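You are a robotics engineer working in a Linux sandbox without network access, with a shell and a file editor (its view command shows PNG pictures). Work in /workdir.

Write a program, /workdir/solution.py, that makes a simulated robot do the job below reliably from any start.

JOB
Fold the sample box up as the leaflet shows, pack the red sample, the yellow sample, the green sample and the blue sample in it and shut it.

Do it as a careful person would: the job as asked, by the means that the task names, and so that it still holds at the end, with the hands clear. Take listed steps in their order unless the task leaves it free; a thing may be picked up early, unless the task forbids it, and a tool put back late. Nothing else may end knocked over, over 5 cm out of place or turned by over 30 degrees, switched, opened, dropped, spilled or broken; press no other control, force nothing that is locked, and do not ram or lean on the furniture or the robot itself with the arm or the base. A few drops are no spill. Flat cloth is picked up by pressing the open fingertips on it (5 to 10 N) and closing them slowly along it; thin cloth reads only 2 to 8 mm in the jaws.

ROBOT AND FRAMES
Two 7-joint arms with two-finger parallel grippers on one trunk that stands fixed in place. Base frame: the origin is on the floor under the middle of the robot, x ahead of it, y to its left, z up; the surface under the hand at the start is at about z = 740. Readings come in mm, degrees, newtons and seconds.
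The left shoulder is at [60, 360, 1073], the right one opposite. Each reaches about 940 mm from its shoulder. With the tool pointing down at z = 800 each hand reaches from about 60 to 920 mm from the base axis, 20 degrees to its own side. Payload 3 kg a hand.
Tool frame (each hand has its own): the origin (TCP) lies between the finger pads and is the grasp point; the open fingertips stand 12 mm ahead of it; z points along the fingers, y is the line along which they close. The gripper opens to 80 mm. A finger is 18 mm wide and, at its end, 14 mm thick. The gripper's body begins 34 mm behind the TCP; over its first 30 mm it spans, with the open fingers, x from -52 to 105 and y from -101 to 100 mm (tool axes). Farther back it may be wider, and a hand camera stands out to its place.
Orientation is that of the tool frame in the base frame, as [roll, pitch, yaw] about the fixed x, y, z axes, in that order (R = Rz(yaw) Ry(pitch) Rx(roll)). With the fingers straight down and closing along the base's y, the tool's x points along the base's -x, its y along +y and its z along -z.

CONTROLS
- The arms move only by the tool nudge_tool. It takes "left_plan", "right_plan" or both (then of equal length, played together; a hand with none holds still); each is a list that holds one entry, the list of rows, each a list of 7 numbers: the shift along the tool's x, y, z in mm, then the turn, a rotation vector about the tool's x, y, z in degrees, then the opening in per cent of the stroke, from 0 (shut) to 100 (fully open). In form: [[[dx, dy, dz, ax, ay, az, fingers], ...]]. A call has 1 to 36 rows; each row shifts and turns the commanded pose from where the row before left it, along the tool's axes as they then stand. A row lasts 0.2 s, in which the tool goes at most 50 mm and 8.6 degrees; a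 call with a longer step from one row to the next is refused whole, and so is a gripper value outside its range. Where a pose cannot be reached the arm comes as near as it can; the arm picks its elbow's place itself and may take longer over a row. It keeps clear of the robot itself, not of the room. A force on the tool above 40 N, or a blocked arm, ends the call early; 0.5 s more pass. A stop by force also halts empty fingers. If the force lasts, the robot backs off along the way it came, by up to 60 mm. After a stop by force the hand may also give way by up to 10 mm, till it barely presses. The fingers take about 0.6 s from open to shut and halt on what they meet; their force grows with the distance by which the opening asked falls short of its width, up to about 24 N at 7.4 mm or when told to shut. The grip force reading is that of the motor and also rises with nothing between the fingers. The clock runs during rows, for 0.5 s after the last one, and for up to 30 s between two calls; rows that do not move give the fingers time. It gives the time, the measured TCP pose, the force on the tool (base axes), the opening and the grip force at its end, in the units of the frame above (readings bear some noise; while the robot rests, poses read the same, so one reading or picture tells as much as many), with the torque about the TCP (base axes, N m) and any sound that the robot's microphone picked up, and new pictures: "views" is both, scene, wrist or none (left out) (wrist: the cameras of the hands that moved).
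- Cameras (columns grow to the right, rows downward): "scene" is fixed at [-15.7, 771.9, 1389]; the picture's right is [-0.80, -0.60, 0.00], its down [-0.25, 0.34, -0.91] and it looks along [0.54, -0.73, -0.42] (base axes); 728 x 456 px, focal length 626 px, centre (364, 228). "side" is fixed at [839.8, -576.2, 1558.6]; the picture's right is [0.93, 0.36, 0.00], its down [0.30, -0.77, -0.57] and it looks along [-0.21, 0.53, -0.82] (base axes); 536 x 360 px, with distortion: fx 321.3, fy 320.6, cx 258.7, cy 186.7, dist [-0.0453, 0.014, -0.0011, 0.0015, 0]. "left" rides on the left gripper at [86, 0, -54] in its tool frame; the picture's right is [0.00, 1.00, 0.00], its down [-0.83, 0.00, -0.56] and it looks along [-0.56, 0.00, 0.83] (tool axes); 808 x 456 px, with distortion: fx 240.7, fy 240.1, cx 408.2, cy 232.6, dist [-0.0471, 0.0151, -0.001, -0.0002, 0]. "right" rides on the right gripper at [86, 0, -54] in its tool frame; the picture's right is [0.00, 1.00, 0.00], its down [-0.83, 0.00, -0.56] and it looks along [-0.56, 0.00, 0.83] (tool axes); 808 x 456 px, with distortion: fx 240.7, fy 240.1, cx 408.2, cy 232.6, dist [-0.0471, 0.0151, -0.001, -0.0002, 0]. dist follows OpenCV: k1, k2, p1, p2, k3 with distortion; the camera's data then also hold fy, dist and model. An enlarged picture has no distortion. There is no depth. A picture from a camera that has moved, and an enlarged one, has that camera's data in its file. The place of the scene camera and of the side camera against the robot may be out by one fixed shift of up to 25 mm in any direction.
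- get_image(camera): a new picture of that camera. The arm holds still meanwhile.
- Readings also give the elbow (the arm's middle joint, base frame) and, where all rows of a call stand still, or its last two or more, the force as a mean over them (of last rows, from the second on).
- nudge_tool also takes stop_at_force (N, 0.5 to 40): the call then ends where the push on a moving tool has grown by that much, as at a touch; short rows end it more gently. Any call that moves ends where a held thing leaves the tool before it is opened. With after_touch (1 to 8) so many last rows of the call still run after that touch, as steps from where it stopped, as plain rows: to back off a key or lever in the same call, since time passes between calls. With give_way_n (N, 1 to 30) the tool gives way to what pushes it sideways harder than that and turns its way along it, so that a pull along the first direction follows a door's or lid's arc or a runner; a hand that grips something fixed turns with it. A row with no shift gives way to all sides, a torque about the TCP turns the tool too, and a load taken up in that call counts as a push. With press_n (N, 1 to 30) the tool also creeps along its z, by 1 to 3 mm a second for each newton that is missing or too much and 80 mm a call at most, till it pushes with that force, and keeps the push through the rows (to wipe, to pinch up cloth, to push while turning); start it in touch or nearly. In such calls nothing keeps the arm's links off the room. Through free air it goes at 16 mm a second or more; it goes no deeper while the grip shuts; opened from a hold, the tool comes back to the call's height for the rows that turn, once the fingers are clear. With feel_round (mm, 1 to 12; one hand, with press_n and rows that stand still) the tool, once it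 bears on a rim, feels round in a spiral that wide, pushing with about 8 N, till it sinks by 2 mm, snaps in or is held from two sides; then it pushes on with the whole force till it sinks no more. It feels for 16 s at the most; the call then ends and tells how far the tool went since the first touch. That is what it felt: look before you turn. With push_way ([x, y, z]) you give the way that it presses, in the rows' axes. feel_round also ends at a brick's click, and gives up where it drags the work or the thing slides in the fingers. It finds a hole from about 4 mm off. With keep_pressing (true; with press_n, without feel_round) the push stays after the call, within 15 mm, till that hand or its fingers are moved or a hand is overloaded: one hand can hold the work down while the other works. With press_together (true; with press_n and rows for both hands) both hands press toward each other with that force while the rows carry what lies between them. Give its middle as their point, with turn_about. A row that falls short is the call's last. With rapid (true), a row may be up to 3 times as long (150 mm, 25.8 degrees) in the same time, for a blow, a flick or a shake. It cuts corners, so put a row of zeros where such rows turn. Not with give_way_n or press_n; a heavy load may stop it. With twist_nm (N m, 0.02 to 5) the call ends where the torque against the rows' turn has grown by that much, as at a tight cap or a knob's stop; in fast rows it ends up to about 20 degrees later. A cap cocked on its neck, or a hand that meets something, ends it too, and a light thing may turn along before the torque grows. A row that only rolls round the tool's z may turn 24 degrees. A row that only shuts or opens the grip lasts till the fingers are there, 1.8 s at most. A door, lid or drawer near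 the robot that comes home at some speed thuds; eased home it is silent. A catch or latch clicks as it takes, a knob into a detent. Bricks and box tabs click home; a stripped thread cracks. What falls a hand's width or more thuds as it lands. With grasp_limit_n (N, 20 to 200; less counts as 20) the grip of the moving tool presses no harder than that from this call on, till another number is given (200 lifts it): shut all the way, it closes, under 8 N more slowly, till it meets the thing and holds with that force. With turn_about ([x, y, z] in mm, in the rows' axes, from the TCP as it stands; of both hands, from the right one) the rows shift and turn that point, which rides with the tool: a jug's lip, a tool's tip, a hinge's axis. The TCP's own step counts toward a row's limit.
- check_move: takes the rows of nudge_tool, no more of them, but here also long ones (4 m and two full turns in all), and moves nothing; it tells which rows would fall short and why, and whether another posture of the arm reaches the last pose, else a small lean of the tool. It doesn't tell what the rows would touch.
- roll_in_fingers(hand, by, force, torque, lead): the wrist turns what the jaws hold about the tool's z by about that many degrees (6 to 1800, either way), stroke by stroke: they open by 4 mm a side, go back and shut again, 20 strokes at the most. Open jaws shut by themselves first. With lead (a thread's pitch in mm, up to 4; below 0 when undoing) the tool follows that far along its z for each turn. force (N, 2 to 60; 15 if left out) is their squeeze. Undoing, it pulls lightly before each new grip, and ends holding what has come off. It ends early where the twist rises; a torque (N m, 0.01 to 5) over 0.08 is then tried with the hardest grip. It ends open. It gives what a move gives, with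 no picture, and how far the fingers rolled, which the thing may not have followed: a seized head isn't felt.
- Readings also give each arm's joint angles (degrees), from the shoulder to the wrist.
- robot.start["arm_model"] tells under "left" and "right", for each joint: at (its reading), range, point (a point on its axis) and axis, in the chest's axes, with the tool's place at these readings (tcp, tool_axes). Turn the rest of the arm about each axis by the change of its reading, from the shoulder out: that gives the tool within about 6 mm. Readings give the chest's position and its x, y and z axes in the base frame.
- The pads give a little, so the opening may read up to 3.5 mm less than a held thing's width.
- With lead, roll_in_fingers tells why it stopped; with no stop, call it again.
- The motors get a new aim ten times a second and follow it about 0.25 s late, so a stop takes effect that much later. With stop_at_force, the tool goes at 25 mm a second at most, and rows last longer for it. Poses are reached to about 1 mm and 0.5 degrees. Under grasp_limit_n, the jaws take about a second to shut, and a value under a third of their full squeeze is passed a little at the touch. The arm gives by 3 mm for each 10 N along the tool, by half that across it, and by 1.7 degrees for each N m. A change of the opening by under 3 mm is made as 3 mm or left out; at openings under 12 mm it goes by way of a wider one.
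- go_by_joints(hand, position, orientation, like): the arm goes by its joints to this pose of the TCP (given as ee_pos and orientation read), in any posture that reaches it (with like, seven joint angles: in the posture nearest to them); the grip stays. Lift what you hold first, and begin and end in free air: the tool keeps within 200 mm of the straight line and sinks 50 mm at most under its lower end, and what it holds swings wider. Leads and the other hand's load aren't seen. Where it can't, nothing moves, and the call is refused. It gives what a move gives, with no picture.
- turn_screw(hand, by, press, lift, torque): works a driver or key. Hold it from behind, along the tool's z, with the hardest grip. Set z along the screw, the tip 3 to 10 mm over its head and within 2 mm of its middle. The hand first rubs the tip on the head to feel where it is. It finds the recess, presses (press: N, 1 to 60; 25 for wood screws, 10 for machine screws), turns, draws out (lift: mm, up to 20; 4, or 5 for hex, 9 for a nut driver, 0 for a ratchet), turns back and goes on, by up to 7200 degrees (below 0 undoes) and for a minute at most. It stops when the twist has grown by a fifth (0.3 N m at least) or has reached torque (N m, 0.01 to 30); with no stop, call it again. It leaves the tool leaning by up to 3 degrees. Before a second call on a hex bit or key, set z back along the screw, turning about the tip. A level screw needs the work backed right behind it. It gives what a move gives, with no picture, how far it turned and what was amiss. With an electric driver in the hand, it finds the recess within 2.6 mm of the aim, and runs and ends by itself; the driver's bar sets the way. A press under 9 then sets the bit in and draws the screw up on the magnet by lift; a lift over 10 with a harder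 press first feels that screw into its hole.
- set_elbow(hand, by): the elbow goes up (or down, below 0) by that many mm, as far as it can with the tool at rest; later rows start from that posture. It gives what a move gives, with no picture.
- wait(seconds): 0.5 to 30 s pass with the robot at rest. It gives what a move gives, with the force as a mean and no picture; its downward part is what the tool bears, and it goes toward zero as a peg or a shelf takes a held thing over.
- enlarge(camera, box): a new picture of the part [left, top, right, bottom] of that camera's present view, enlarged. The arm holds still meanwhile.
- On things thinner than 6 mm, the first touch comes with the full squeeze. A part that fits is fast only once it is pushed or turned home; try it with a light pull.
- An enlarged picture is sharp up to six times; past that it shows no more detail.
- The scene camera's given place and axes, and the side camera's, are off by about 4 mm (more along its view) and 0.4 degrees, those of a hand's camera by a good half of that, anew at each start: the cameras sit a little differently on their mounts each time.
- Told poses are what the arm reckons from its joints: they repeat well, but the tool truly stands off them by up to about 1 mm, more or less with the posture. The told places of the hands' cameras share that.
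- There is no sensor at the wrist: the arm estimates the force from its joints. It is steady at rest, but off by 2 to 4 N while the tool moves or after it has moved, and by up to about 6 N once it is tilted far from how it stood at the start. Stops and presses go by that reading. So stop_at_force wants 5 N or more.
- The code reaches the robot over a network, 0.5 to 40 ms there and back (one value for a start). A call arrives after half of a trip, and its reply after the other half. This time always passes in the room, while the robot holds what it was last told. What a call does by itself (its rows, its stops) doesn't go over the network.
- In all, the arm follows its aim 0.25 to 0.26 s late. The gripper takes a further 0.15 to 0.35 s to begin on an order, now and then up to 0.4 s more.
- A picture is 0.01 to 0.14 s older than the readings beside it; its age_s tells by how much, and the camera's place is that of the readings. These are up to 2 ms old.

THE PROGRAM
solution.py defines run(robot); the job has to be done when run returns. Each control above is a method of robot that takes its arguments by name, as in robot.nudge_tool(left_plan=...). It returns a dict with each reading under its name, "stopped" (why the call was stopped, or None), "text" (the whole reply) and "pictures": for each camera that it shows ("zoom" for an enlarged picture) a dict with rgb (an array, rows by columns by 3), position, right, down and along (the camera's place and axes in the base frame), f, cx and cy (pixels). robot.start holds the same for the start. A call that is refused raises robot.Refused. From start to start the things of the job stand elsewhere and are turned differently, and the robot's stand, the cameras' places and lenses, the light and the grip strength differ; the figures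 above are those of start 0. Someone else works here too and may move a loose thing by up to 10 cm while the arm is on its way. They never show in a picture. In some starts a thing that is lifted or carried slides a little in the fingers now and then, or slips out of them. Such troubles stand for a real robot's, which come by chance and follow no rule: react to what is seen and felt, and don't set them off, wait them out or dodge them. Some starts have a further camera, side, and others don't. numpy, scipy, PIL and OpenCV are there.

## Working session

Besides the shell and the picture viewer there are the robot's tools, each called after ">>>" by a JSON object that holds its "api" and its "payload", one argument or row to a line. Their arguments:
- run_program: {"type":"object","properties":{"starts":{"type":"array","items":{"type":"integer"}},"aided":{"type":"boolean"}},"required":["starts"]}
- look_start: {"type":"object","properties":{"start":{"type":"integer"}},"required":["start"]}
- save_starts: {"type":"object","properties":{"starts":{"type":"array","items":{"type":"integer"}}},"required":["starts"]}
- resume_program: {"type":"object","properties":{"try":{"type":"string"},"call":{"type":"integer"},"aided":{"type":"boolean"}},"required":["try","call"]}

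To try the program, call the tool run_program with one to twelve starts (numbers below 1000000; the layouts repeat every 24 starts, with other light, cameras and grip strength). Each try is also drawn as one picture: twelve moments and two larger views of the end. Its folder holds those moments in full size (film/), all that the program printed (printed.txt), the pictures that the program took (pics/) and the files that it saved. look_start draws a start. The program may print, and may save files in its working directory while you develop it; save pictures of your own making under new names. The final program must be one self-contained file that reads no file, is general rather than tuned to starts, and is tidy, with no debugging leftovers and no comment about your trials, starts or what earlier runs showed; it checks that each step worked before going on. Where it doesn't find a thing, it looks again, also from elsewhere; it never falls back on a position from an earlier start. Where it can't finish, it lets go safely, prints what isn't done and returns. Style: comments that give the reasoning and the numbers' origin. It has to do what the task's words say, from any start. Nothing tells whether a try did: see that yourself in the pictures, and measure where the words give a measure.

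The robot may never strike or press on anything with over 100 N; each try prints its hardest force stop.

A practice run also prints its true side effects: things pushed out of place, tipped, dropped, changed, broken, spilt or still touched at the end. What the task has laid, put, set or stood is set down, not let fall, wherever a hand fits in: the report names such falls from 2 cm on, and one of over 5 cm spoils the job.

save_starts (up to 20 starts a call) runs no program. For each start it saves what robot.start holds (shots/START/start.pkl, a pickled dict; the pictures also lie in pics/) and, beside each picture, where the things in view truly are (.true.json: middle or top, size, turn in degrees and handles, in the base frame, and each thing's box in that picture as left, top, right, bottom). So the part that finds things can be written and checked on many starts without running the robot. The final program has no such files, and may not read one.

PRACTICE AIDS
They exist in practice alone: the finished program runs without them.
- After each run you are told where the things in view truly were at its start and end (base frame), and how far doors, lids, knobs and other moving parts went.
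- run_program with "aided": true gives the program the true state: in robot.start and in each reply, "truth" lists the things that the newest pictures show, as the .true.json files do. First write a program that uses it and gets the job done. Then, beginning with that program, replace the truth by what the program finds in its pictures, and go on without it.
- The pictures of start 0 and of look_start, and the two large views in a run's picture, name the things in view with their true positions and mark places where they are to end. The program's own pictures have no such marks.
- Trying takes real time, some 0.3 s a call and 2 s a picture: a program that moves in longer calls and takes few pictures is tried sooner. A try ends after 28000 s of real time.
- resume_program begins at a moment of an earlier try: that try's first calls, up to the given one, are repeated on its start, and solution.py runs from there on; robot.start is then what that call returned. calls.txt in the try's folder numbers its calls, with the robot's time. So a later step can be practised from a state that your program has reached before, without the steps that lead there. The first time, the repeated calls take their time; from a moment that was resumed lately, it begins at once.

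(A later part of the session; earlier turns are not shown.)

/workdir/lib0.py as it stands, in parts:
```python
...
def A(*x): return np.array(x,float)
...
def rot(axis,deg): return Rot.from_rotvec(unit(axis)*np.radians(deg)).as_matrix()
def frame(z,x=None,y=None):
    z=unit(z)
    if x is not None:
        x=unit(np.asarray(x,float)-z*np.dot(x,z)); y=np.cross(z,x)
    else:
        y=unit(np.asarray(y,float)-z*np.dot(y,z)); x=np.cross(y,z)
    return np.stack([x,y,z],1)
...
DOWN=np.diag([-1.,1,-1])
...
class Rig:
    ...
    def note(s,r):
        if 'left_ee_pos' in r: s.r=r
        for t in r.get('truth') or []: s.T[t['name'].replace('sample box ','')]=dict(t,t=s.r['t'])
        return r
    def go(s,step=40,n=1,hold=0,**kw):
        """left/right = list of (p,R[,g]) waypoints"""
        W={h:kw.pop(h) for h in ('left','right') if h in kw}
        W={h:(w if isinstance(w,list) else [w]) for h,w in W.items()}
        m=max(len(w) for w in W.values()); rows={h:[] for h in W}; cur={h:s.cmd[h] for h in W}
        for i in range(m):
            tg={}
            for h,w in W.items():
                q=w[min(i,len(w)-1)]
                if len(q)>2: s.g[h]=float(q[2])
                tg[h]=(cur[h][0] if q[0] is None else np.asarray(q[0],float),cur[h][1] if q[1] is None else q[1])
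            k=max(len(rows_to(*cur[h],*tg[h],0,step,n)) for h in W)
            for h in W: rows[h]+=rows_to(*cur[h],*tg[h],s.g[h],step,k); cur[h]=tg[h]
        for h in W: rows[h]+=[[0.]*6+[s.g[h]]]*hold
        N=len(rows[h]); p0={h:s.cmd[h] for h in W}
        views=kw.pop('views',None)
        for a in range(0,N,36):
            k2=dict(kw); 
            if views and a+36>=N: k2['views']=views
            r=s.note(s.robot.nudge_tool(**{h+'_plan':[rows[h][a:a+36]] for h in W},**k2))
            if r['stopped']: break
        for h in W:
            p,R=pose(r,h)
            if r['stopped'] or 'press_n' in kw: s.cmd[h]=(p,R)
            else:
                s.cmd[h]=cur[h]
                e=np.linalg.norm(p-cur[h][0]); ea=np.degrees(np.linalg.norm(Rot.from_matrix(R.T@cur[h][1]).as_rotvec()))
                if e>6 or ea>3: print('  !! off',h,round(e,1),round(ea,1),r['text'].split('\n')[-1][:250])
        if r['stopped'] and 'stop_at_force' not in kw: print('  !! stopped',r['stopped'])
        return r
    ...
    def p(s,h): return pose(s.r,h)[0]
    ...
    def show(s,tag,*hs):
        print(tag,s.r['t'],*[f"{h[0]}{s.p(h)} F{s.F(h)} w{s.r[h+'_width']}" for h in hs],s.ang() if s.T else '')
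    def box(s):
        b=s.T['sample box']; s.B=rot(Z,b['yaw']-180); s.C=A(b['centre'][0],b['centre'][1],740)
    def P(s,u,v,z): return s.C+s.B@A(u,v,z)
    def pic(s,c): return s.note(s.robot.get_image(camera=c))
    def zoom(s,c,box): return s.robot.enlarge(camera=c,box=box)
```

View /workdir/v/hand.png

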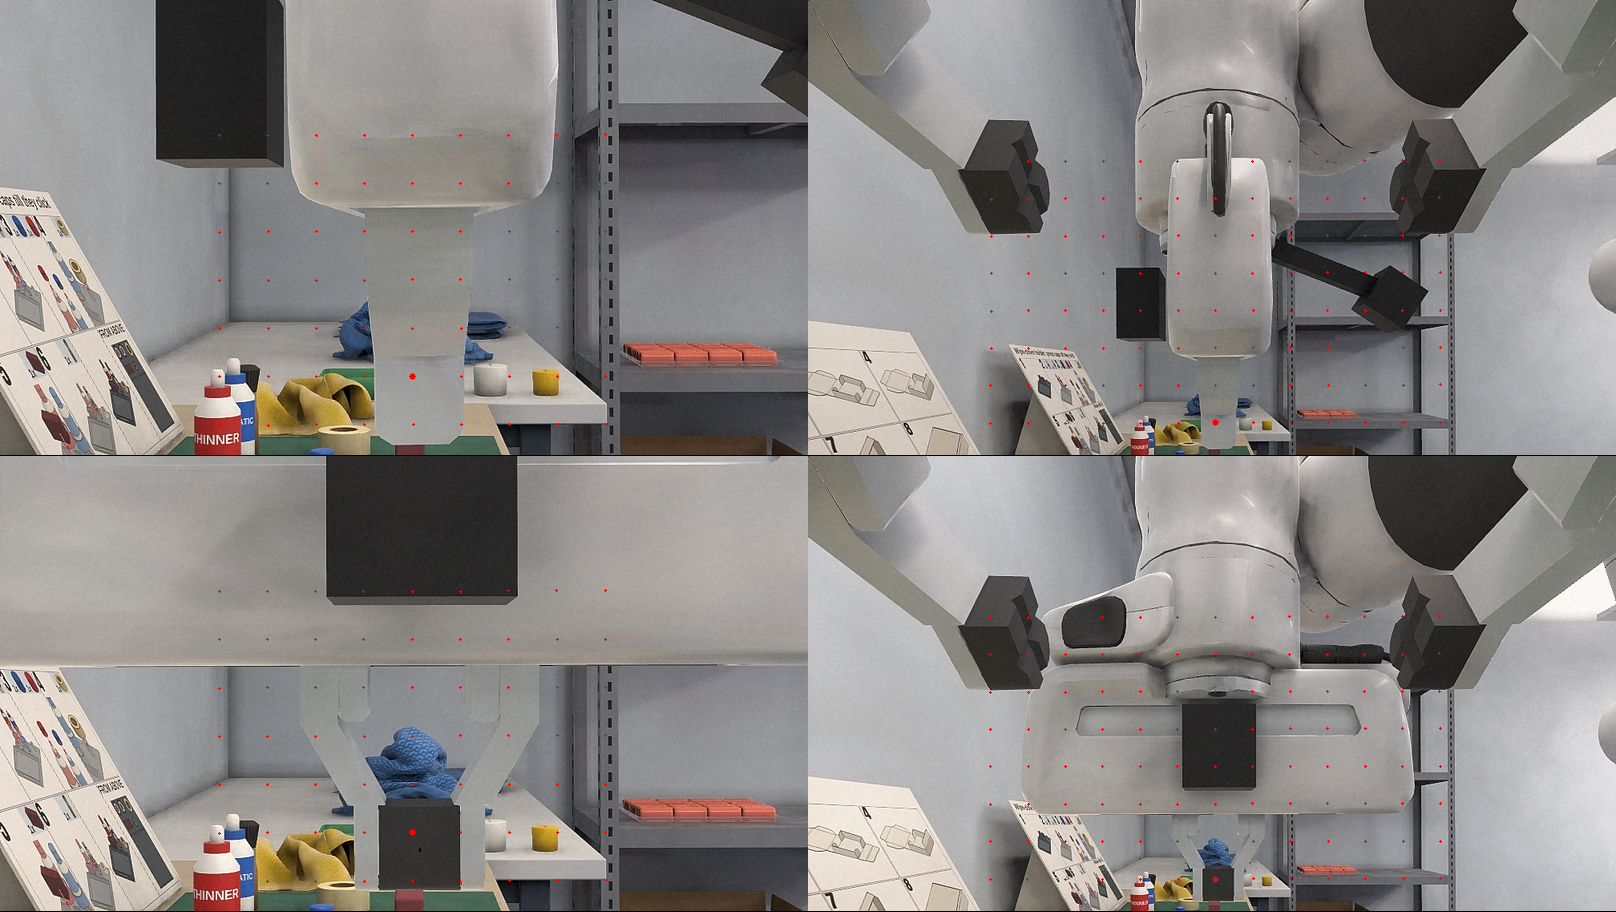

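```bash
cd /workdir
cat lib0.py > solution.py; cat >> solution.py <<'E'
def run(robot):
    g=Rig(robot); g.box()
    RL=g.B@rot(X,-15)@rot(Z,-90)@DOWN; RR=g.B@rot(Z,90)@DOWN
    g.go(left=(g.P(0,150,150),RL,0),right=(g.P(-160,-50,160),RR,0))
    g.go(left=(g.P(-20,60,25),RL,0),right=(g.P(-160,-50,60),RR,0))
    g.go(left=(g.P(-20,60,17),RL,0),right=(g.P(-160,-50,18),RR,0))
    g.go(left=(None,None),hold=3,press_n=12,keep_pressing=True); g.show('hold','left')
    g.go(right=(g.P(-160,-50,10),RR),step=2,stop_at_force=5); g.show('table','right')
    z0=g.p('right')[2]-740+0.3
    g.go(right=(g.P(-155,-50,z0),RR),hold=2); g.show('table','right')
    for u in (-149,-148,-147,-146,-145):
        g.go(right=(g.P(u,-50,z0),RR),hold=2); g.show(f'u{u}','right','left')
    r=-145+13.2+91.5
    for a in (5,10,20,30,45,60,75,90):
        g.go(right=(g.P(-91.5-13.2+r*np.cos(np.radians(a)),-50,z0-r*np.sin(np.radians(min(a,50)))),RR),step=3,hold=2); g.show(f'a{a}','right','left')
    g.pic('right'); g.pic('scene')
    g.go(right=(g.cmd['right'][0]+g.B@A(-50,0,0),RR),step=5,hold=2); g.show('back','right')
    g.note(robot.wait(seconds=5)); g.pic('right');g.show('wait','right')
    print('\n'*50)
E
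```

```text
(no output)
```

>>> {"api": "run_program", "payload": {
  "starts": [0],
  "aided": true
}}

```text
start 0: the program ran to its end; ended at 36 s after 24 calls; force stops 0; side effects: sample box is still touched; picture: runs/007_start0/film.png
truly, at the start (base frame, mm): sample box middle [660.0, -165.0, 741.0], turned 176.0 degrees; red sample middle [561.0, 61.0, 755.0], turned 115.0 degrees; sample box inside top [660.0, -167.0, 743.0], turned 176.0 degrees; yellow sample middle [805.0, 85.0, 755.0], turned 39.0 degrees; green sample middle [733.0, 71.0, 755.0], turned -105.0 degrees; blue sample middle [659.0, 139.0, 755.0], turned -146.0 degrees; sample box back wall middle [653.0, -260.0, 741.0], turned to -0.0 degrees (shut 90.0, open 0.0); sample box right back ear middle [540.0, -251.0, 741.0], turned to 0.0 degrees (shut 90.0, open 0.0); sample box lid middle [647.0, -348.0, 741.0], turned to 0.0 degrees (shut 90.0, open 0.0); sample box right lid wing middle [543.0, -344.0, 741.0], turned to 0.0 degrees (shut 90.0, open 0.0); sample box right side middle [546.0, -158.0, 741.0], turned to 0.0 degrees (shut 90.0, open 0.0); sample box left back ear middle [767.0, -267.0, 741.0], turned to 0.0 degrees (shut 90.0, open 0.0); sample box lid flap middle [641.0, -433.0, 741.0], turned to 0.0 degrees (shut 90.0, open 0.0); sample box left lid wing middle [751.0, -358.0, 741.0], turned to 0.0 degrees (shut 90.0, open 0.0); sample box left side middle [774.0, -173.0, 741.0], turned to 0.0 degrees (shut 90.0, open 0.0); sample box front wall middle [667.0, -71.0, 741.0], turned to -0.0 degrees (shut 90.0, open 0.0)
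truly, at the end (base frame, mm): sample box middle [676.0, -161.0, 742.0], turned -176.0 degrees; red sample middle [561.0, 61.0, 755.0], turned 115.0 degrees; sample box inside top [676.0, -163.0, 743.0], turned -176.0 degrees; yellow sample middle [805.0, 85.0, 755.0], turned 39.0 degrees; green sample middle [733.0, 71.0, 755.0], turned -105.0 degrees; blue sample middle [659.0, 139.0, 755.0], turned -146.0 degrees; sample box front wall middle [670.0, -67.0, 742.0], turned to 0.4 degrees (shut 90.0, open 0.0); sample box wall top middle [668.0, -41.0, 742.0], turned to 0.0 degrees (shut 90.0, open 0.0); sample box right side middle [562.0, -169.0, 742.0], turned to 0.4 degrees (shut 90.0, open 0.0); sample box inner wall middle [666.0, -16.0, 742.0], turned to 0.0 degrees (shut 90.0, open 0.0); sample box right back ear middle [569.0, -263.0, 742.0], turned to 0.2 degrees (shut 90.0, open 0.0); sample box right front ear middle [556.0, -73.0, 742.0], turned to 0.6 degrees (shut 90.0, open 0.0); sample box left front ear middle [783.0, -57.0, 742.0], turned to 0.5 degrees (shut 90.0, open 0.0); sample box left side middle [790.0, -153.0, 742.0], turned to 0.0 degrees (shut 90.0, open 0.0); sample box back wall middle [683.0, -255.0, 742.0], turned to -0.0 degrees (shut 90.0, open 0.0); sample box right lid wing middle [586.0, -354.0, 742.0], turned to -0.0 degrees (shut 90.0, open 0.0)
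truly, parts that move: sample box back wall turns from 90 (shut) to 0 (open) degrees: -0 at the start, -0.8 to -0 on the way, -0 at the end; sample box right back ear turns from 90 (shut) to 0 (open) degrees: 0 at the start, 0 to 0.2 on the way, 0.2 at the end; sample box lid turns from 90 (shut) to 0 (open) degrees: 0 at the start, 0 to 0 on the way, 0 at the end; sample box right lid wing turns from 90 (shut) to 0 (open) degrees: 0 at the start, 0 to 0 on the way, -0 at the end; sample box right side turns from 90 (shut) to 0 (open) degrees: 0 at the start, 0 to 15.6 on the way, 0.4 at the end; sample box left back ear turns from 90 (shut) to 0 (open) degrees: 0 at the start, 0 to 0 on the way, 0 at the end; sample box lid flap turns from 90 (shut) to 0 (open) degrees: 0 at the start, 0 to 0 on the way, 0 at the end; sample box left lid wing turns from 90 (shut) to 0 (open) degrees: 0 at the start, 0 to 0 on the way, 0 at the end
hold 6.5 l[ 645.9 -104.9  756.8] F[-4.3  5.3 10.6] w0.0  box[661.0, -166.0, 742.0] y176.0 t0
table 8.0 r[ 495.9 -203.8  752.4] F[ 0.6  0.4 -1.2] w0.0  box[661.0, -166.0, 742.0] y176.0 t0
table 9.2 r[ 502.1 -204.5  752.5] F[ 0.7  1.  -1.4] w0.0  box[661.0, -166.0, 742.0] y176.0 t0
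u-149 10.3 r[ 508.2 -204.4  752.9] F[-1.9  1.1 -1.3] w0.0 l[ 646.  -105.   756.8] F[-3.7  4.2 10.5] w0.0  box[661.0, -166.0, 742.0] y176.0 t0
u-148 11.4 r[ 509.1 -205.5  752.5] F[-2.6 -1.4 -3. ] w0.0 l[ 646.4 -105.3  756.8] F[-2.5  4.9 11.5] w0.0  box[662.0, -167.0, 742.0] y176.0 t0
u-147 12.6 r[ 509.5 -205.7  752.5] F[-3.6 -1.8 -2.6] w0.0 l[ 646.7 -105.2  757.1] F[-2.   4.7 11.1] w0.0  box[662.0, -167.0, 741.0] y176.0 t0
u-146 13.7 r[ 510.5 -205.7  752.6] F[-5.4 -2.  -2.2] w0.0 l[ 647.1 -105.2  757.1] F[-1.1  4.5 11. ] w0.0  box[663.0, -167.0, 741.0] y176.0 t0
u-145 14.8 r[ 511.  -205.9  752.6] F[-5.8 -2.  -1.8] w0.0 l[ 647.2 -105.1  757.1] F[-0.5  4.5 10.7] w0.0  box[663.0, -166.0, 741.0] y177.0 t0
a5 16.1 r[ 511.2 -206.   755. ] F[-4.8 -3.1 -3.9] w0.0 l[ 647.4 -105.1  757. ] F[-0.4  4.6 10.8] w0.0 RS3 box[663.0, -166.0, 742.0] y177.0 t0
a10 17.5 r[ 511.6 -205.8  758.4] F[-3.9 -1.4 -4.1] w0.0 l[ 647.5 -105.1  757. ] F[-0.1  4.5 10.8] w0.0 RS6 LFE1 FW1 BW-1 box[663.0, -166.0, 742.0] y177.0 t1
a20 19.0 r[ 513.5 -206.2  764.9] F[-5.8 -2.8 -3.8] w0.0 l[ 648.2 -105.   757.3] F[ 1.1  4.3 10.8] w0.0 RS7 RFE2 LFE3 FW3 BW-1 box[665.0, -166.0, 745.0] y177.0 t3
a30 20.5 r[ 515.9 -206.7  770.5] F[-6.9 -3.8 -3.6] w0.0 l[ 648.6 -104.7  757.4] F[ 2.7  4.2 10.4] w0.0 RS10 RFE4 LFE4 FW5 BW-1 box[666.0, -166.0, 747.0] y178.0 t5
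a45 22.3 r[ 520.5 -207.   778.6] F[-8.7 -4.8 -3. ] w0.0 l[ 650.  -103.9  757.7] F[ 4.3  5.4 10.2] w0.0 RS13 RFE6 LFE7 FW7 BW-1 box[669.0, -164.0, 751.0] y179.0 t7
a60 23.8 r[ 528.6 -209.   780.8] F[-10.8  -6.9  -2.6] w0.0 l[ 651.  -102.1  757.8] F[ 5.7  8.2 10.5] w0.0 RS16 RFE6 LFE7 FW8 BW-1 box[674.0, -161.0, 751.0] y-178.0 t7
a75 25.5 r[ 542.7 -207.1  783.4] F[-2.1 -0.5 -1.5] w0.0 l[ 648.1 -104.3  756.9] F[ 1.6  6.  10.7] w0.0 RFE1 box[676.0, -161.0, 742.0] y-176.0 t0
a90 27.2 r[ 552.3 -208.   783.5] F[-1.5 -0.2 -1.9] w0.0 l[ 648.1 -104.3  756.9] F[ 1.6  5.8 10.7] w0.0 RFE1 box[676.0, -161.0, 742.0] y-176.0 t0
back 30.2 r[ 502.6 -204.7  783.2] F[-2.  -1.1 -1.3] w0.0 RFE1 box[676.0, -161.0, 742.0] y-176.0 t0
wait 35.8 r[ 502.6 -204.6  783.2] F[-2.  -1.2 -1.3] w0.0 RFE1 box[676.0, -161.0, 742.0] y-176.0 t0
```

```bash
cd /workdir; cat lib0.py > solution.py; cat >> solution.py <<'E'
def run(robot):
    g=Rig(robot); g.box()
    RL=g.B@rot(X,-20)@rot(Z,-90)@DOWN; RR=g.B@rot(Z,90)@DOWN
    v=-45
    g.go(left=(g.P(0,150,150),RL,100),right=(g.P(-160,v,160),RR,0))
    g.go(left=(g.P(15,15,25),RL,100),right=(g.P(-160,v,60),RR,0))
    g.go(left=(g.P(15,15,18),RL,100),right=(g.P(-155,v,13),RR,0))
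    g.go(left=(None,None),hold=3,press_n=20,keep_pressing=True); g.show('hold','left')
    g.box(); z0=12.6
    g.go(right=(g.P(-146,v,z0),RR),step=3,hold=2); g.show('edge','right')
    r=-146+13.2+91.5
    def wall(a,h):  # finger's outer face pushes the wall to angle a with the tip h above the table
        return g.P(-91.5-13.2-1.5/np.sin(np.radians(a))-(h-1.5)/np.tan(np.radians(a)),v,h+12)
    for a in (5,10,20,30,45):
        g.go(right=(g.P(-91.5-13.2+r*np.cos(np.radians(a)),v,z0-r*np.sin(np.radians(a))),RR),step=3,hold=2); g.show(f'a{a}','right')
    for u in (-128,-122,-116,-110,-104):
        g.go(right=(g.P(u,v,44),RR),step=3,hold=2); g.show(f'u{u}','right')
    g.pic('right'); g.pic('scene')
    for u in (-110,-116,-122,-128,-135,-145,-155):
        g.go(right=(g.P(u,v,44),RR),step=3,hold=2); g.show(f'u{u}','right')
    g.note(robot.wait(seconds=5)); g.show('wait','right')
    g.note(robot.wait(seconds=30)); g.pic('right');g.show('wait','right')
    print('\n'*50)
E
```

```text
(no output)
```

>>> {"api": "run_program", "payload": {
  "starts": [0],
  "aided": true
}}

```text
start 0: the program ran to its end; ended at 71 s after 27 calls; force stops 0; side effects: sample box is still touched; picture: runs/008_start0/film.png
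truly, at the start (base frame, mm): sample box middle [660.0, -165.0, 741.0], turned 176.0 degrees; red sample middle [561.0, 61.0, 755.0], turned 115.0 degrees; sample box inside top [660.0, -167.0, 743.0], turned 176.0 degrees; yellow sample middle [805.0, 85.0, 755.0], turned 39.0 degrees; green sample middle [733.0, 71.0, 755.0], turned -105.0 degrees; blue sample middle [659.0, 139.0, 755.0], turned -146.0 degrees; sample box back wall middle [653.0, -260.0, 741.0], turned to -0.0 degrees (shut 90.0, open 0.0); sample box right back ear middle [540.0, -251.0, 741.0], turned to 0.0 degrees (shut 90.0, open 0.0); sample box lid middle [647.0, -348.0, 741.0], turned to 0.0 degrees (shut 90.0, open 0.0); sample box right lid wing middle [543.0, -344.0, 741.0], turned to 0.0 degrees (shut 90.0, open 0.0); sample box right side middle [546.0, -158.0, 741.0], turned to 0.0 degrees (shut 90.0, open 0.0); sample box left back ear middle [767.0, -267.0, 741.0], turned to 0.0 degrees (shut 90.0, open 0.0); sample box lid flap middle [641.0, -433.0, 741.0], turned to 0.0 degrees (shut 90.0, open 0.0); sample box left lid wing middle [751.0, -358.0, 741.0], turned to 0.0 degrees (shut 90.0, open 0.0); sample box left side middle [774.0, -173.0, 741.0], turned to 0.0 degrees (shut 90.0, open 0.0); sample box front wall middle [667.0, -71.0, 741.0], turned to -0.0 degrees (shut 90.0, open 0.0)
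truly, at the end (base frame, mm): sample box middle [664.0, -170.0, 741.0], turned 176.0 degrees; red sample middle [561.0, 61.0, 755.0], turned 115.0 degrees; sample box inside top [664.0, -172.0, 743.0], turned 176.0 degrees; yellow sample middle [805.0, 85.0, 755.0], turned 39.0 degrees; green sample middle [733.0, 71.0, 755.0], turned -105.0 degrees; blue sample middle [659.0, 139.0, 755.0], turned -146.0 degrees; sample box front wall middle [670.0, -76.0, 742.0], turned to 0.0 degrees (shut 90.0, open 0.0); sample box right side middle [550.0, -162.0, 743.0], turned to 3.7 degrees (shut 90.0, open 0.0); sample box right back ear middle [544.0, -256.0, 743.0], turned to 0.0 degrees (shut 90.0, open 0.0); sample box left side middle [778.0, -178.0, 742.0], turned to 0.0 degrees (shut 90.0, open 0.0); sample box wall top middle [672.0, -50.0, 742.0], turned to -0.0 degrees (shut 90.0, open 0.0); sample box back wall middle [657.0, -264.0, 741.0], turned to 0.0 degrees (shut 90.0, open 0.0); sample box left front ear middle [784.0, -81.0, 742.0], turned to 0.0 degrees (shut 90.0, open 0.0); sample box inner wall middle [673.0, -25.0, 742.0], turned to -0.0 degrees (shut 90.0, open 0.0); sample box left back ear middle [771.0, -271.0, 742.0], turned to 0.0 degrees (shut 90.0, open 0.0); sample box right front ear middle [556.0, -66.0, 743.0], turned to 0.0 degrees (shut 90.0, open 0.0)
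truly, parts that move: sample box back wall turns from 90 (shut) to 0 (open) degrees: -0 at the start, -0 to -0 on the way, 0 at the end; sample box right back ear turns from 90 (shut) to 0 (open) degrees: 0 at the start, 0 to 0 on the way, 0 at the end; sample box lid turns from 90 (shut) to 0 (open) degrees: 0 at the start, 0 to 0 on the way, 0 at the end; sample box right lid wing turns from 90 (shut) to 0 (open) degrees: 0 at the start, 0 to 0 on the way, 0 at the end; sample box right side turns from 90 (shut) to 0 (open) degrees: 0 at the start, 0 to 14.5 on the way, 3.7 at the end; sample box left back ear turns from 90 (shut) to 0 (open) degrees: 0 at the start, 0 to 0 on the way, 0 at the end; sample box lid flap turns from 90 (shut) to 0 (open) degrees: 0 at the start, 0 to 0 on the way, 0 at the end; sample box left lid wing turns from 90 (shut) to 0 (open) degrees: 0 at the start, 0 to 0 on the way, 0 at the end
2.6 -1.3 -2.6] w0.0 RS4 box[664.0, -169.0, 741.0] y176.0 t0
u-128 17.6 r[ 530.8 -204.2  783.4] F[-1.7 -1.1 -1.4] w0.0 RS4 box[664.0, -169.0, 741.0] y176.0 t0
u-122 19.1 r[ 535.5 -204.5  783.6] F[-2.1 -1.4 -1.3] w0.0 RS4 box[664.0, -169.0, 741.0] y176.0 t0
  !! off right 7.7 0.1 chest axes: [[1.0, 0.0, 0.0005], [0.0, 1.0, -0.0002], [-0.0005, 0.0002, 1.0]]
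u-116 20.7 r[ 535.5 -204.5  783.6] F[-2.1 -1.4 -1.3] w0.0 RS4 box[664.0, -169.0, 741.0] y176.0 t0
  !! off right 13.7 0.1 chest axes: [[1.0, 0.0, 0.0005], [0.0, 1.0, -0.0002], [-0.0005, 0.0002, 1.0]]
u-110 22.2 r[ 535.5 -204.5  783.6] F[-2.  -1.4 -1.3] w0.0 RS4 box[664.0, -169.0, 741.0] y176.0 t0
  !! off right 19.7 0.1 chest axes: [[1.0, 0.0, 0.0005], [0.0, 1.0, -0.0002], [-0.0005, 0.0002, 1.0]]
u-104 23.7 r[ 535.5 -204.5  783.6] F[-2.  -1.5 -1.3] w0.0 RS4 box[664.0, -170.0, 741.0] y176.0 t0
  !! off right 19.6 0.1 chest axes: [[1.0, 0.0, 0.0005], [0.0, 1.0, -0.0002], [-0.0005, 0.0002, 1.0]]
u-110 25.3 r[ 529.6 -203.8  783.8] F[-1.5 -1.2 -1.2] w0.0 RS4 box[664.0, -170.0, 741.0] y176.0 t0
  !! off right 19.7 0.1 chest axes: [[1.0, 0.0, 0.0005], [0.0, 1.0, -0.0002], [-0.0005, 0.0002, 1.0]]
u-116 26.9 r[ 523.5 -203.8  784.3] F[-0.9 -1.2 -1.3] w0.0 RS4 box[664.0, -170.0, 741.0] y176.0 t0
  !! off right 19.4 0.1 chest axes: [[1.0, 0.0, 0.0005], [0.0, 1.0, -0.0002], [-0.0005, 0.0002, 1.0]]
u-122 28.4 r[ 517.8 -203.1  783.7] F[ 0.2 -1.4 -2.1] w0.0 RS4 box[664.0, -170.0, 741.0] y176.0 t0
  !! off right 19.5 0.1 chest axes: [[1.0, 0.0, 0.0005], [0.0, 1.0, -0.0002], [-0.0005, 0.0002, 1.0]]
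u-128 29.9 r[ 511.7 -202.7  784.4] F[-0.9 -1.5 -2.1] w0.0 RS4 box[664.0, -170.0, 741.0] y176.0 t0
  !! off right 19.3 0.1 chest axes: [[1.0, 0.0, 0.0005], [0.0, 1.0, -0.0002], [-0.0005, 0.0002, 1.0]]
u-135 31.4 r[ 504.9 -202.3  784. ] F[-1.  -1.7 -1.8] w0.0 RS4 box[664.0, -170.0, 741.0] y176.0 t0
  !! off right 19.3 0.1 chest axes: [[1.0, 0.0, 0.0005], [0.0, 1.0, -0.0002], [-0.0005, 0.0002, 1.0]]
u-145 33.2 r[ 494.9 -201.7  784.1] F[-1.5 -1.2 -1.7] w0.0 RS4 box[664.0, -170.0, 741.0] y176.0 t0
  !! off right 18.9 0.1 chest axes: [[1.0, 0.0, 0.0005], [0.0, 1.0, -0.0002], [-0.0005, 0.0002, 1.0]]
u-155 34.9 r[ 485.4 -201.1  784. ] F[-0.8 -1.9 -1.6] w0.0 RS4 box[664.0, -170.0, 741.0] y176.0 t0
wait 40.4 r[ 485.4 -201.1  783.9] F[-0.9 -1.8 -1.6] w0.0 RS4 box[664.0, -170.0, 741.0] y176.0 t0
wait 70.9 r[ 485.4 -201.2  783.9] F[-0.9 -1.8 -1.6] w0.0 RS4 box[664.0, -170.0, 741.0] y176.0 t0
```

```bash
cd /workdir; head -8 runs/008_start0/printed.txt; ls runs/008_start0/pics/*.png | tail -4; grep -h "would fall" runs/005_start0/printed.txt | cut -c1-900
```

```text
hold 6.9 l[ 678.3 -154.4  757.1] F[-3.9  6.6 16.8] w80.0  box[662.0, -168.0, 741.0] y176.0 t0
edge 8.6 r[ 510.8 -202.9  753.1] F[-6.8 -1.6  0.8] w0.0  box[663.0, -169.0, 741.0] y176.0 t0
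a5 10.0 r[ 511.4 -203.1  755.6] F[-5.1 -2.7 -2.7] w0.0 RS3 box[663.0, -169.0, 741.0] y176.0 t0
a10 11.3 r[ 511.7 -203.1  758.4] F[-4.6 -2.5 -4. ] w0.0 RS6 box[663.0, -169.0, 741.0] y176.0 t0
a20 12.8 r[ 512.8 -203.4  764.5] F[-7.9 -2.7 -5. ] w0.0 RS14 box[664.0, -169.0, 741.0] y176.0 t0
a30 14.3 r[ 518.1 -203.1  773.3] F[-2.4 -2.  -2.2] w0.0 RS4 box[664.0, -169.0, 741.0] y176.0 t0
a45 16.1 r[ 524.  -203.6  781.4] F[-2.6 -1.3 -2.6] w0.0 RS4 box[664.0, -169.0, 741.0] y176.0 t0
u-128 17.6 r[ 530.8 -204.2  783.4] F[-1.7 -1.1 -1.4] w0.0 RS4 box[664.0, -169.0, 741.0] y176.0 t0
runs/008_start0/pics/000_side.png
runs/008_start0/pics/020_right.png
runs/008_start0/pics/021_scene.png
runs/008_start0/pics/034_right.png
{'stopped': None, 'text': 'right hand would fall short: row 1, 2 (row 1: the arm would meet the other arm; short by 20.0 mm and 0.0 degrees; no clear posture reaches the last pose from here; it does with the tool turned by [0.0, 15.0, 0.0] degrees about the base axes)', 'right hand would fall short': 'row 1, 2 (row 1: the arm would meet the other arm; short by 20.0 mm and 0.0 degrees; no clear posture reaches the last pose from here; it does with the tool turned by [0.0, 15.0, 0.0] degrees about the base axes)', 'truth': [{'name': 'sample box', 'centre': [643.0, -166.0, 742.0], 'size': [183.0, 143.0, 3.0], 'yaw': 176.0, 'tilt': 0, 'foot_top_z': [740.0, 743.0]}, {'name': 'red sample', 'centre': [561.0, 61.0, 755.0], 'size': [72.0, 25.0, 31.0], 'yaw': 115.0, 'tilt': 0, 'foot_top_z': [740.0, 771.0]}, {'name': 'sample box inside', 'top': [643.0, -167.0, 743.0], 'size': [156.0, 106.0], 'yaw':
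```

View /workdir/runs/008_start0/film/04_26s.png

```text
The path /workdir/runs/008_start0/film/04_26s.png does not exist. Please provide a valid path.
```

```bash
cd /workdir
cat >> lib0.py <<'E'
FT=13.2
def straddle(H,o,cam,phi,w,Q=None,O=None):
    """hand across a hinge. H: point on hinge at table level, o: outward, cam: camera side, phi: lean inward.
    Q=(s,z) of inner finger's back tip edge, or O=(s,z) of outer finger's pad tip edge"""
    c,s_=np.cos(np.radians(phi)),np.sin(np.radians(phi))
    z=-Z*c+o*s_; yo=o*c+Z*s_
    R=frame(z,x=cam)
    if Q is not None: p=H+o*Q[0]+Z*Q[1]+(w/2+FT)*yo-12*z
    else: p=H+o*O[0]+Z*O[1]-w/2*yo-12*z
    return (p,R,w/0.8)
E
cat lib0.py > solution.py; cat >> solution.py <<'E'
def run(robot):
    g=Rig(robot); g.box()
    H=g.P(-91.5,0,0); o=g.B@-X; cam=g.B@-Y
    S=lambda phi,w,s,z: straddle(H,o,cam,phi,w,Q=(s,z))
    q=44.6+3-80-FT
    g.go(right=S(-1,80,q,120))
    g.go(right=S(-1,80,q,6))
    g.go(right=S(-1,80,q,-4),step=3,hold=2); g.show('press','right')
    p,R,_=S(-1,80,q,-4)
    g.go(right=(p,R,70/.8),hold=6,grasp_limit_n=20); g.show('squeeze','right'); print(g.r['right_gripper_force'])
    g.box(); H=g.P(-91.5,0,0)
    w=g.r['right_width']; q=44.6-w-FT; w=70
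    for phi in (3,6,10,15,20):
        p,R,_=S(phi,g.r['right_width'],q,-4)
        g.go(right=(p,R,w/.8),n=2,hold=2); g.show(f'phi{phi}','right'); print(g.r['right_gripper_force'])
    g.pic('right'); g.pic('scene')
    for w,phi in ((62,22),(54,24),(46,25),(40,28),(34,30)):
        g.go(right=S(phi,w,q,-3),n=2,hold=4); g.show(f'w{w}','right'); print(g.r['right_gripper_force'])
    g.pic('right'); g.pic('scene')
    for w,phi in ((40,28),(46,25),(54,24),(62,20),(70,15),(80,15)):
        g.go(right=S(phi,w,q,-3),n=2,hold=4); g.show(f'w{w}','right'); print(g.r['right_gripper_force'])
    g.go(right=S(15,80,q,100));g.show('up','right')
    g.note(robot.wait(seconds=30)); g.pic('right');g.show('wait','right')
    print('\n'*3000)
E
```

```text
(no output)
```

>>> {"api": "run_program", "payload": {
  "starts": [0],
  "aided": true
}}

```text
start 0: the program ran to its end; ended at 69 s after 27 calls; force stops 1, the hardest at 40 N; side effects: none; picture: runs/009_start0/film.png
truly, at the start (base frame, mm): sample box middle [660.0, -165.0, 741.0], turned 176.0 degrees; red sample middle [561.0, 61.0, 755.0], turned 115.0 degrees; sample box inside top [660.0, -167.0, 743.0], turned 176.0 degrees; yellow sample middle [805.0, 85.0, 755.0], turned 39.0 degrees; green sample middle [733.0, 71.0, 755.0], turned -105.0 degrees; blue sample middle [659.0, 139.0, 755.0], turned -146.0 degrees; sample box back wall middle [653.0, -260.0, 741.0], turned to -0.0 degrees (shut 90.0, open 0.0); sample box right back ear middle [540.0, -251.0, 741.0], turned to 0.0 degrees (shut 90.0, open 0.0); sample box lid middle [647.0, -348.0, 741.0], turned to 0.0 degrees (shut 90.0, open 0.0); sample box right lid wing middle [543.0, -344.0, 741.0], turned to 0.0 degrees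 (shut 90.0, open 0.0); sample box right side middle [546.0, -158.0, 741.0], turned to 0.0 degrees (shut 90.0, open 0.0); sample box left back ear middle [767.0, -267.0, 741.0], turned to 0.0 degrees (shut 90.0, open 0.0); sample box lid flap middle [641.0, -433.0, 741.0], turned to 0.0 degrees (shut 90.0, open 0.0); sample box left lid wing middle [751.0, -358.0, 741.0], turned to 0.0 degrees (shut 90.0, open 0.0); sample box left side middle [774.0, -173.0, 741.0], turned to 0.0 degrees (shut 90.0, open 0.0); sample box front wall middle [667.0, -71.0, 741.0], turned to -0.0 degrees (shut 90.0, open 0.0)
truly, at the end (base frame, mm): sample box middle [666.0, -164.0, 742.0], turned 176.0 degrees; red sample middle [561.0, 61.0, 755.0], turned 115.0 degrees; sample box inside top [666.0, -166.0, 743.0], turned 176.0 degrees; yellow sample middle [805.0, 85.0, 755.0], turned 39.0 degrees; green sample middle [733.0, 71.0, 755.0], turned -105.0 degrees; blue sample middle [659.0, 139.0, 755.0], turned -146.0 degrees; sample box right side middle [552.0, -156.0, 742.0], turned to 1.0 degrees (shut 90.0, open 0.0); sample box right back ear middle [546.0, -250.0, 742.0], turned to 0.0 degrees (shut 90.0, open 0.0); sample box right front ear middle [559.0, -60.0, 742.0], turned to 0.0 degrees (shut 90.0, open 0.0); sample box back wall middle [659.0, -258.0, 742.0], turned to 0.0 degrees (shut 90.0, open 0.0); sample box front wall middle [673.0, -70.0, 742.0], turned to 0.1 degrees (shut 90.0, open 0.0); sample box wall top middle [675.0, -44.0, 742.0], turned to -0.0 degrees (shut 90.0, open 0.0); sample box inner wall middle [677.0, -19.0, 742.0], turned to -0.0 degrees (shut 90.0, open 0.0); sample box right lid wing middle [549.0, -342.0, 742.0], turned to 0.0 degrees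 (shut 90.0, open 0.0); sample box lid middle [653.0, -347.0, 742.0], turned to -0.0 degrees (shut 90.0, open 0.0); sample box left side middle [780.0, -172.0, 742.0], turned to 0.0 degrees (shut 90.0, open 0.0)
truly, parts that move: sample box back wall turns from 90 (shut) to 0 (open) degrees: -0 at the start, -0 to -0 on the way, 0 at the end; sample box right back ear turns from 90 (shut) to 0 (open) degrees: 0 at the start, 0 to 0 on the way, 0 at the end; sample box lid turns from 90 (shut) to 0 (open) degrees: 0 at the start, -0.1 to 0 on the way, -0 at the end; sample box right lid wing turns from 90 (shut) to 0 (open) degrees: 0 at the start, 0 to 0 on the way, 0 at the end; sample box right side turns from 90 (shut) to 0 (open) degrees: 0 at the start, 0 to 1 on the way, 1 at the end; sample box left back ear turns from 90 (shut) to 0 (open) degrees: 0 at the start, 0 to 0 on the way, 0 at the end; sample box lid flap turns from 90 (shut) to 0 (open) degrees: 0 at the start, 0 to 0 on the way, 0 at the end; sample box left lid wing turns from 90 (shut) to 0 (open) degrees: 0 at the start, 0 to 0 on the way, 0 at the end
```

```bash
cd /workdir; cat > last.sh <<'E'
#!/bin/bash
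d=$(ls -d runs/* | sort -V | tail -1); echo $d; grep -v '^\s*$' $d/printed.txt | cut -c1-${1:-230}; ls $d/pics/*.png | grep -v 000_ | xargs -n1 basename 2>/dev/null | tr '\n' ' '
E
chmod +x last.sh; ./last.sh
```

```text
runs/009_start0
  !! off right 6.7 0.6 chest axes: [[1.0, 0.0, 0.0004], [0.0, 1.0, 0.0], [-0.0004, 0.0, 1.0]]
press 5.6 r[ 561.8 -158.3  753.7] F[-3.3 -3.5 15.2] w79.7  box[661.0, -165.0, 741.0] y176.0 t0
  !! off right 6.7 0.8 chest axes: [[1.0, 0.0, 0.0004], [0.0, 1.0, -0.0001], [-0.0004, 0.0001, 1.0]]
squeeze 12.4 r[ 561.4 -157.8  753.7] F[-4.1 -2.5 15.4] w74.2  box[660.0, -165.0, 741.0] y176.0 t0
9.5
  !! stopped stopped in row 2 (right hand): the force on the tool passed its limit at 40 N (the readings are from after the stop); the commanded pose is now the measured one
phi3 13.3 r[ 562.3 -158.1  754.4] F[-0.1 -1.3 -1. ] w80.0 RS1 box[665.0, -166.0, 742.0] y175.0 t0
1.8
phi6 14.6 r[ 562.6 -157.1  758.7] F[ 1.3 -0.2  6.6] w70.4 RS1 box[663.0, -165.0, 741.0] y176.0 t0
0.2
phi10 15.9 r[ 566.1 -156.8  761.6] F[-6.  -0.3  9.9] w68.8 RS1 box[664.0, -164.0, 741.0] y175.0 t0
0.0
phi15 17.3 r[ 569.1 -157.1  765.3] F[-5.4  1.  11.6] w68.8 RS1 box[665.0, -164.0, 741.0] y175.0 t0
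0.1
phi20 18.6 r[ 571.3 -157.3  769. ] F[-5.2 -1.4 11.9] w68.5 RS1 box[665.0, -164.0, 741.0] y175.0 t0
0.0
w62 20.4 r[ 575.2 -157.5  769.7] F[-6.4 -1.  11.1] w60.5 RS1 box[664.0, -164.0, 741.0] y176.0 t0
0.1
w54 22.1 r[ 579.6 -157.8  769.3] F[-5.  -0.8 10.3] w51.8 RS1 box[664.0, -164.0, 741.0] y176.0 t0
0.0
w46 23.9 r[ 584. -158.  768.] F[-5.7 -0.7 11.3] w44.2 RS1 box[664.0, -164.0, 741.0] y176.0 t0
0.1
w40 25.6 r[ 587.9 -158.4  768. ] F[-5.2 -0.6 11.2] w38.1 RS1 box[664.0, -164.0, 741.0] y176.0 t0
0.0
w34 27.3 r[ 591.4 -158.4  767.5] F[-5.   0.  10.6] w32.3 RS1 box[664.0, -164.0, 741.0] y176.0 t0
0.0
w40 29.1 r[ 588.8 -158.2  768.2] F[-3.4 -0.8  9.7] w38.7 RS1 box[665.0, -164.0, 741.0] y176.0 t0
0.2
w46 30.8 r[ 585.4 -157.9  768.1] F[-2.9 -1.5 10.9] w44.5 RS1 box[666.0, -164.0, 741.0] y176.0 t0
0.0
w54 32.6 r[ 581.4 -157.6  769.6] F[ 0.3 -0.6  8.8] w53.8 RS1 box[667.0, -164.0, 741.0] y176.0 t0
0.1
w62 34.3 r[ 576.4 -157.2  768.2] F[1.7 0.6 8.8] w61.4 RS1 box[667.0, -164.0, 741.0] y176.0 t0
0.1
w70 36.0 r[ 570.5 -157.2  766.1] F[3.5 0.3 8.2] w69.4 RS1 box[668.0, -164.0, 741.0] y176.0 t0
0.0
w80 37.8 r[ 565.  -156.8  767. ] F[ 4.2 -1.4  8.4] w79.7 RS1 box[667.0, -164.0, 741.0] y176.0 t0
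0.1
up 38.9 r[ 563.  -157.9  864.9] F[-0.2 -1.1 -0.8] w80.0 RS1 box[666.0, -164.0, 742.0] y176.0 t0
wait 69.4 r[ 563.  -157.6  865.2] F[-0.2 -1.2 -0.8] w80.0 RS1 box[666.0, -164.0, 742.0] y176.0 t0
013_right.png 014_scene.png 021_right.png 022_scene.png 034_right.png 
```

```bash
cd /workdir; cat lib0.py > solution.py; cat >> solution.py <<'E'
def run(robot):
    g=Rig(robot); g.box()
    H=g.P(-91.5,0,0); o=g.B@-X; cam=g.B@-Y
    S=lambda phi,w,s,z: straddle(H,o,cam,phi,w,Q=(s,z))
    def sh(t): g.show(t,'right'); print('    ',g.r['right_gripper_force'],g.r['right_orientation'],g.r['right_moment'],g.r.get('sound'))
    q=44.6+3-80-FT
    g.go(right=S(-1,80,q,120))
    g.go(right=S(-1,80,q,6))
    g.go(right=S(-1,80,q,-3),step=3,hold=2); sh('press')
    p,R,_=S(-1,80,q,-3)
    g.go(right=(p,R,70/.8),hold=6); sh('squeeze')
    g.zoom('right',[200,200,608,430])
    g.box(); H=g.P(-91.5,0,0)
    w=g.r['right_width']; q=44.6-w-FT; w0=w; w=70
    for phi in (0,1,2,3,4,6,8,10,13,16,20):
        p,R,_=S(phi,min(w0,g.r['right_width']),q,-3)
        r=g.go(right=(p,R,w/.8),n=2,hold=2); sh(f'phi{phi}')
        if r['stopped']: print(r['text']); break
    g.pic('right'); g.pic('scene')
    if r['stopped']: return
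    for w,phi in ((62,22),(54,24),(46,25),(40,28),(34,30)):
        g.go(right=S(phi,w,q,-3),n=2,hold=4); sh(f'w{w}')
    g.pic('right'); g.pic('scene')
    for w,phi in ((40,28),(46,25),(54,24),(62,20),(70,15),(80,15)):
        g.go(right=S(phi,w,q,-3),n=2,hold=4); sh(f'w{w}')
    g.go(right=S(15,80,q,100));g.show('up','right')
    g.note(robot.wait(seconds=30)); g.pic('right');g.show('wait','right')
    print('\n'*3000)
E
sed -i 's/if e>6 or ea>3/if e>9 or ea>4/' lib0.py solution.py
```

```text
(no output)
```

>>> {"api": "run_program", "payload": {
  "starts": [0],
  "aided": true
}}

```text
start 0: the program ran to its end; ended at 73 s after 34 calls; force stops 0; side effects: none; picture: runs/010_start0/film.png
truly, at the start (base frame, mm): sample box middle [660.0, -165.0, 741.0], turned 176.0 degrees; red sample middle [561.0, 61.0, 755.0], turned 115.0 degrees; sample box inside top [660.0, -167.0, 743.0], turned 176.0 degrees; yellow sample middle [805.0, 85.0, 755.0], turned 39.0 degrees; green sample middle [733.0, 71.0, 755.0], turned -105.0 degrees; blue sample middle [659.0, 139.0, 755.0], turned -146.0 degrees; sample box back wall middle [653.0, -260.0, 741.0], turned to -0.0 degrees (shut 90.0, open 0.0); sample box right back ear middle [540.0, -251.0, 741.0], turned to 0.0 degrees (shut 90.0, open 0.0); sample box lid middle [647.0, -348.0, 741.0], turned to 0.0 degrees (shut 90.0, open 0.0); sample box right lid wing middle [543.0, -344.0, 741.0], turned to 0.0 degrees (shut 90.0, open 0.0); sample box right side middle [546.0, -158.0, 741.0], turned to 0.0 degrees (shut 90.0, open 0.0); sample box left back ear middle [767.0, -267.0, 741.0], turned to 0.0 degrees (shut 90.0, open 0.0); sample box lid flap middle [641.0, -433.0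, 741.0], turned to 0.0 degrees (shut 90.0, open 0.0); sample box left lid wing middle [751.0, -358.0, 741.0], turned to 0.0 degrees (shut 90.0, open 0.0); sample box left side middle [774.0, -173.0, 741.0], turned to 0.0 degrees (shut 90.0, open 0.0); sample box front wall middle [667.0, -71.0, 741.0], turned to -0.0 degrees (shut 90.0, open 0.0)
truly, at the end (base frame, mm): sample box middle [663.0, -166.0, 742.0], turned 176.0 degrees; red sample middle [561.0, 61.0, 755.0], turned 115.0 degrees; sample box inside top [663.0, -167.0, 743.0], turned 176.0 degrees; yellow sample middle [805.0, 85.0, 755.0], turned 39.0 degrees; green sample middle [733.0, 71.0, 755.0], turned -105.0 degrees; blue sample middle [659.0, 139.0, 755.0], turned -146.0 degrees; sample box right side middle [549.0, -158.0, 742.0], turned to 0.0 degrees (shut 90.0, open 0.0); sample box right back ear middle [543.0, -252.0, 742.0], turned to 0.1 degrees (shut 90.0, open 0.0); sample box right front ear middle [555.0, -62.0, 742.0], turned to 0.0 degrees (shut 90.0, open 0.0); sample box front wall middle [669.0, -72.0, 742.0], turned to 0.0 degrees (shut 90.0, open 0.0); sample box back wall middle [656.0, -260.0, 742.0], turned to 0.0 degrees (shut 90.0, open 0.0); sample box wall top middle [671.0, -46.0, 742.0], turned to -0.0 degrees (shut 90.0, open 0.0); sample box inner wall middle [672.0, -20.0, 742.0], turned to -0.0 degrees (shut 90.0, open 0.0); sample box right lid wing middle [547.0, -345.0, 742.0], turned to 0.0 degrees (shut 90.0, open 0.0); sample box lid middle [651.0, -349.0, 742.0], turned to -0.0 degrees (shut 90.0, open 0.0); sample box left side middle [777.0, -173.0, 742.0], turned to 0.0 degrees (shut 90.0, open 0.0)
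truly, parts that move: sample box back wall turns from 90 (shut) to 0 (open) degrees: -0 at the start, -0 to -0 on the way, 0 at the end; sample box right back ear turns from 90 (shut) to 0 (open) degrees: 0 at the start, 0 to 0.1 on the way, 0.1 at the end; sample box lid turns from 90 (shut) to 0 (open) degrees: 0 at the start, 0 to 0 on the way, -0 at the end; sample box right lid wing turns from 90 (shut) to 0 (open) degrees: 0 at the start, 0 to 0 on the way, 0 at the end; sample box right side turns from 90 (shut) to 0 (open) degrees: 0 at the start, 0 to 10.9 on the way, 0 at the end; sample box left back ear turns from 90 (shut) to 0 (open) degrees: 0 at the start, 0 to 0 on the way, 0 at the end; sample box lid flap turns from 90 (shut) to 0 (open) degrees: 0 at the start, 0 to 0 on the way, 0 at the end; sample box left lid wing turns from 90 (shut) to 0 (open) degrees: 0 at the start, 0 to 0 on the way, 0 at the end
```

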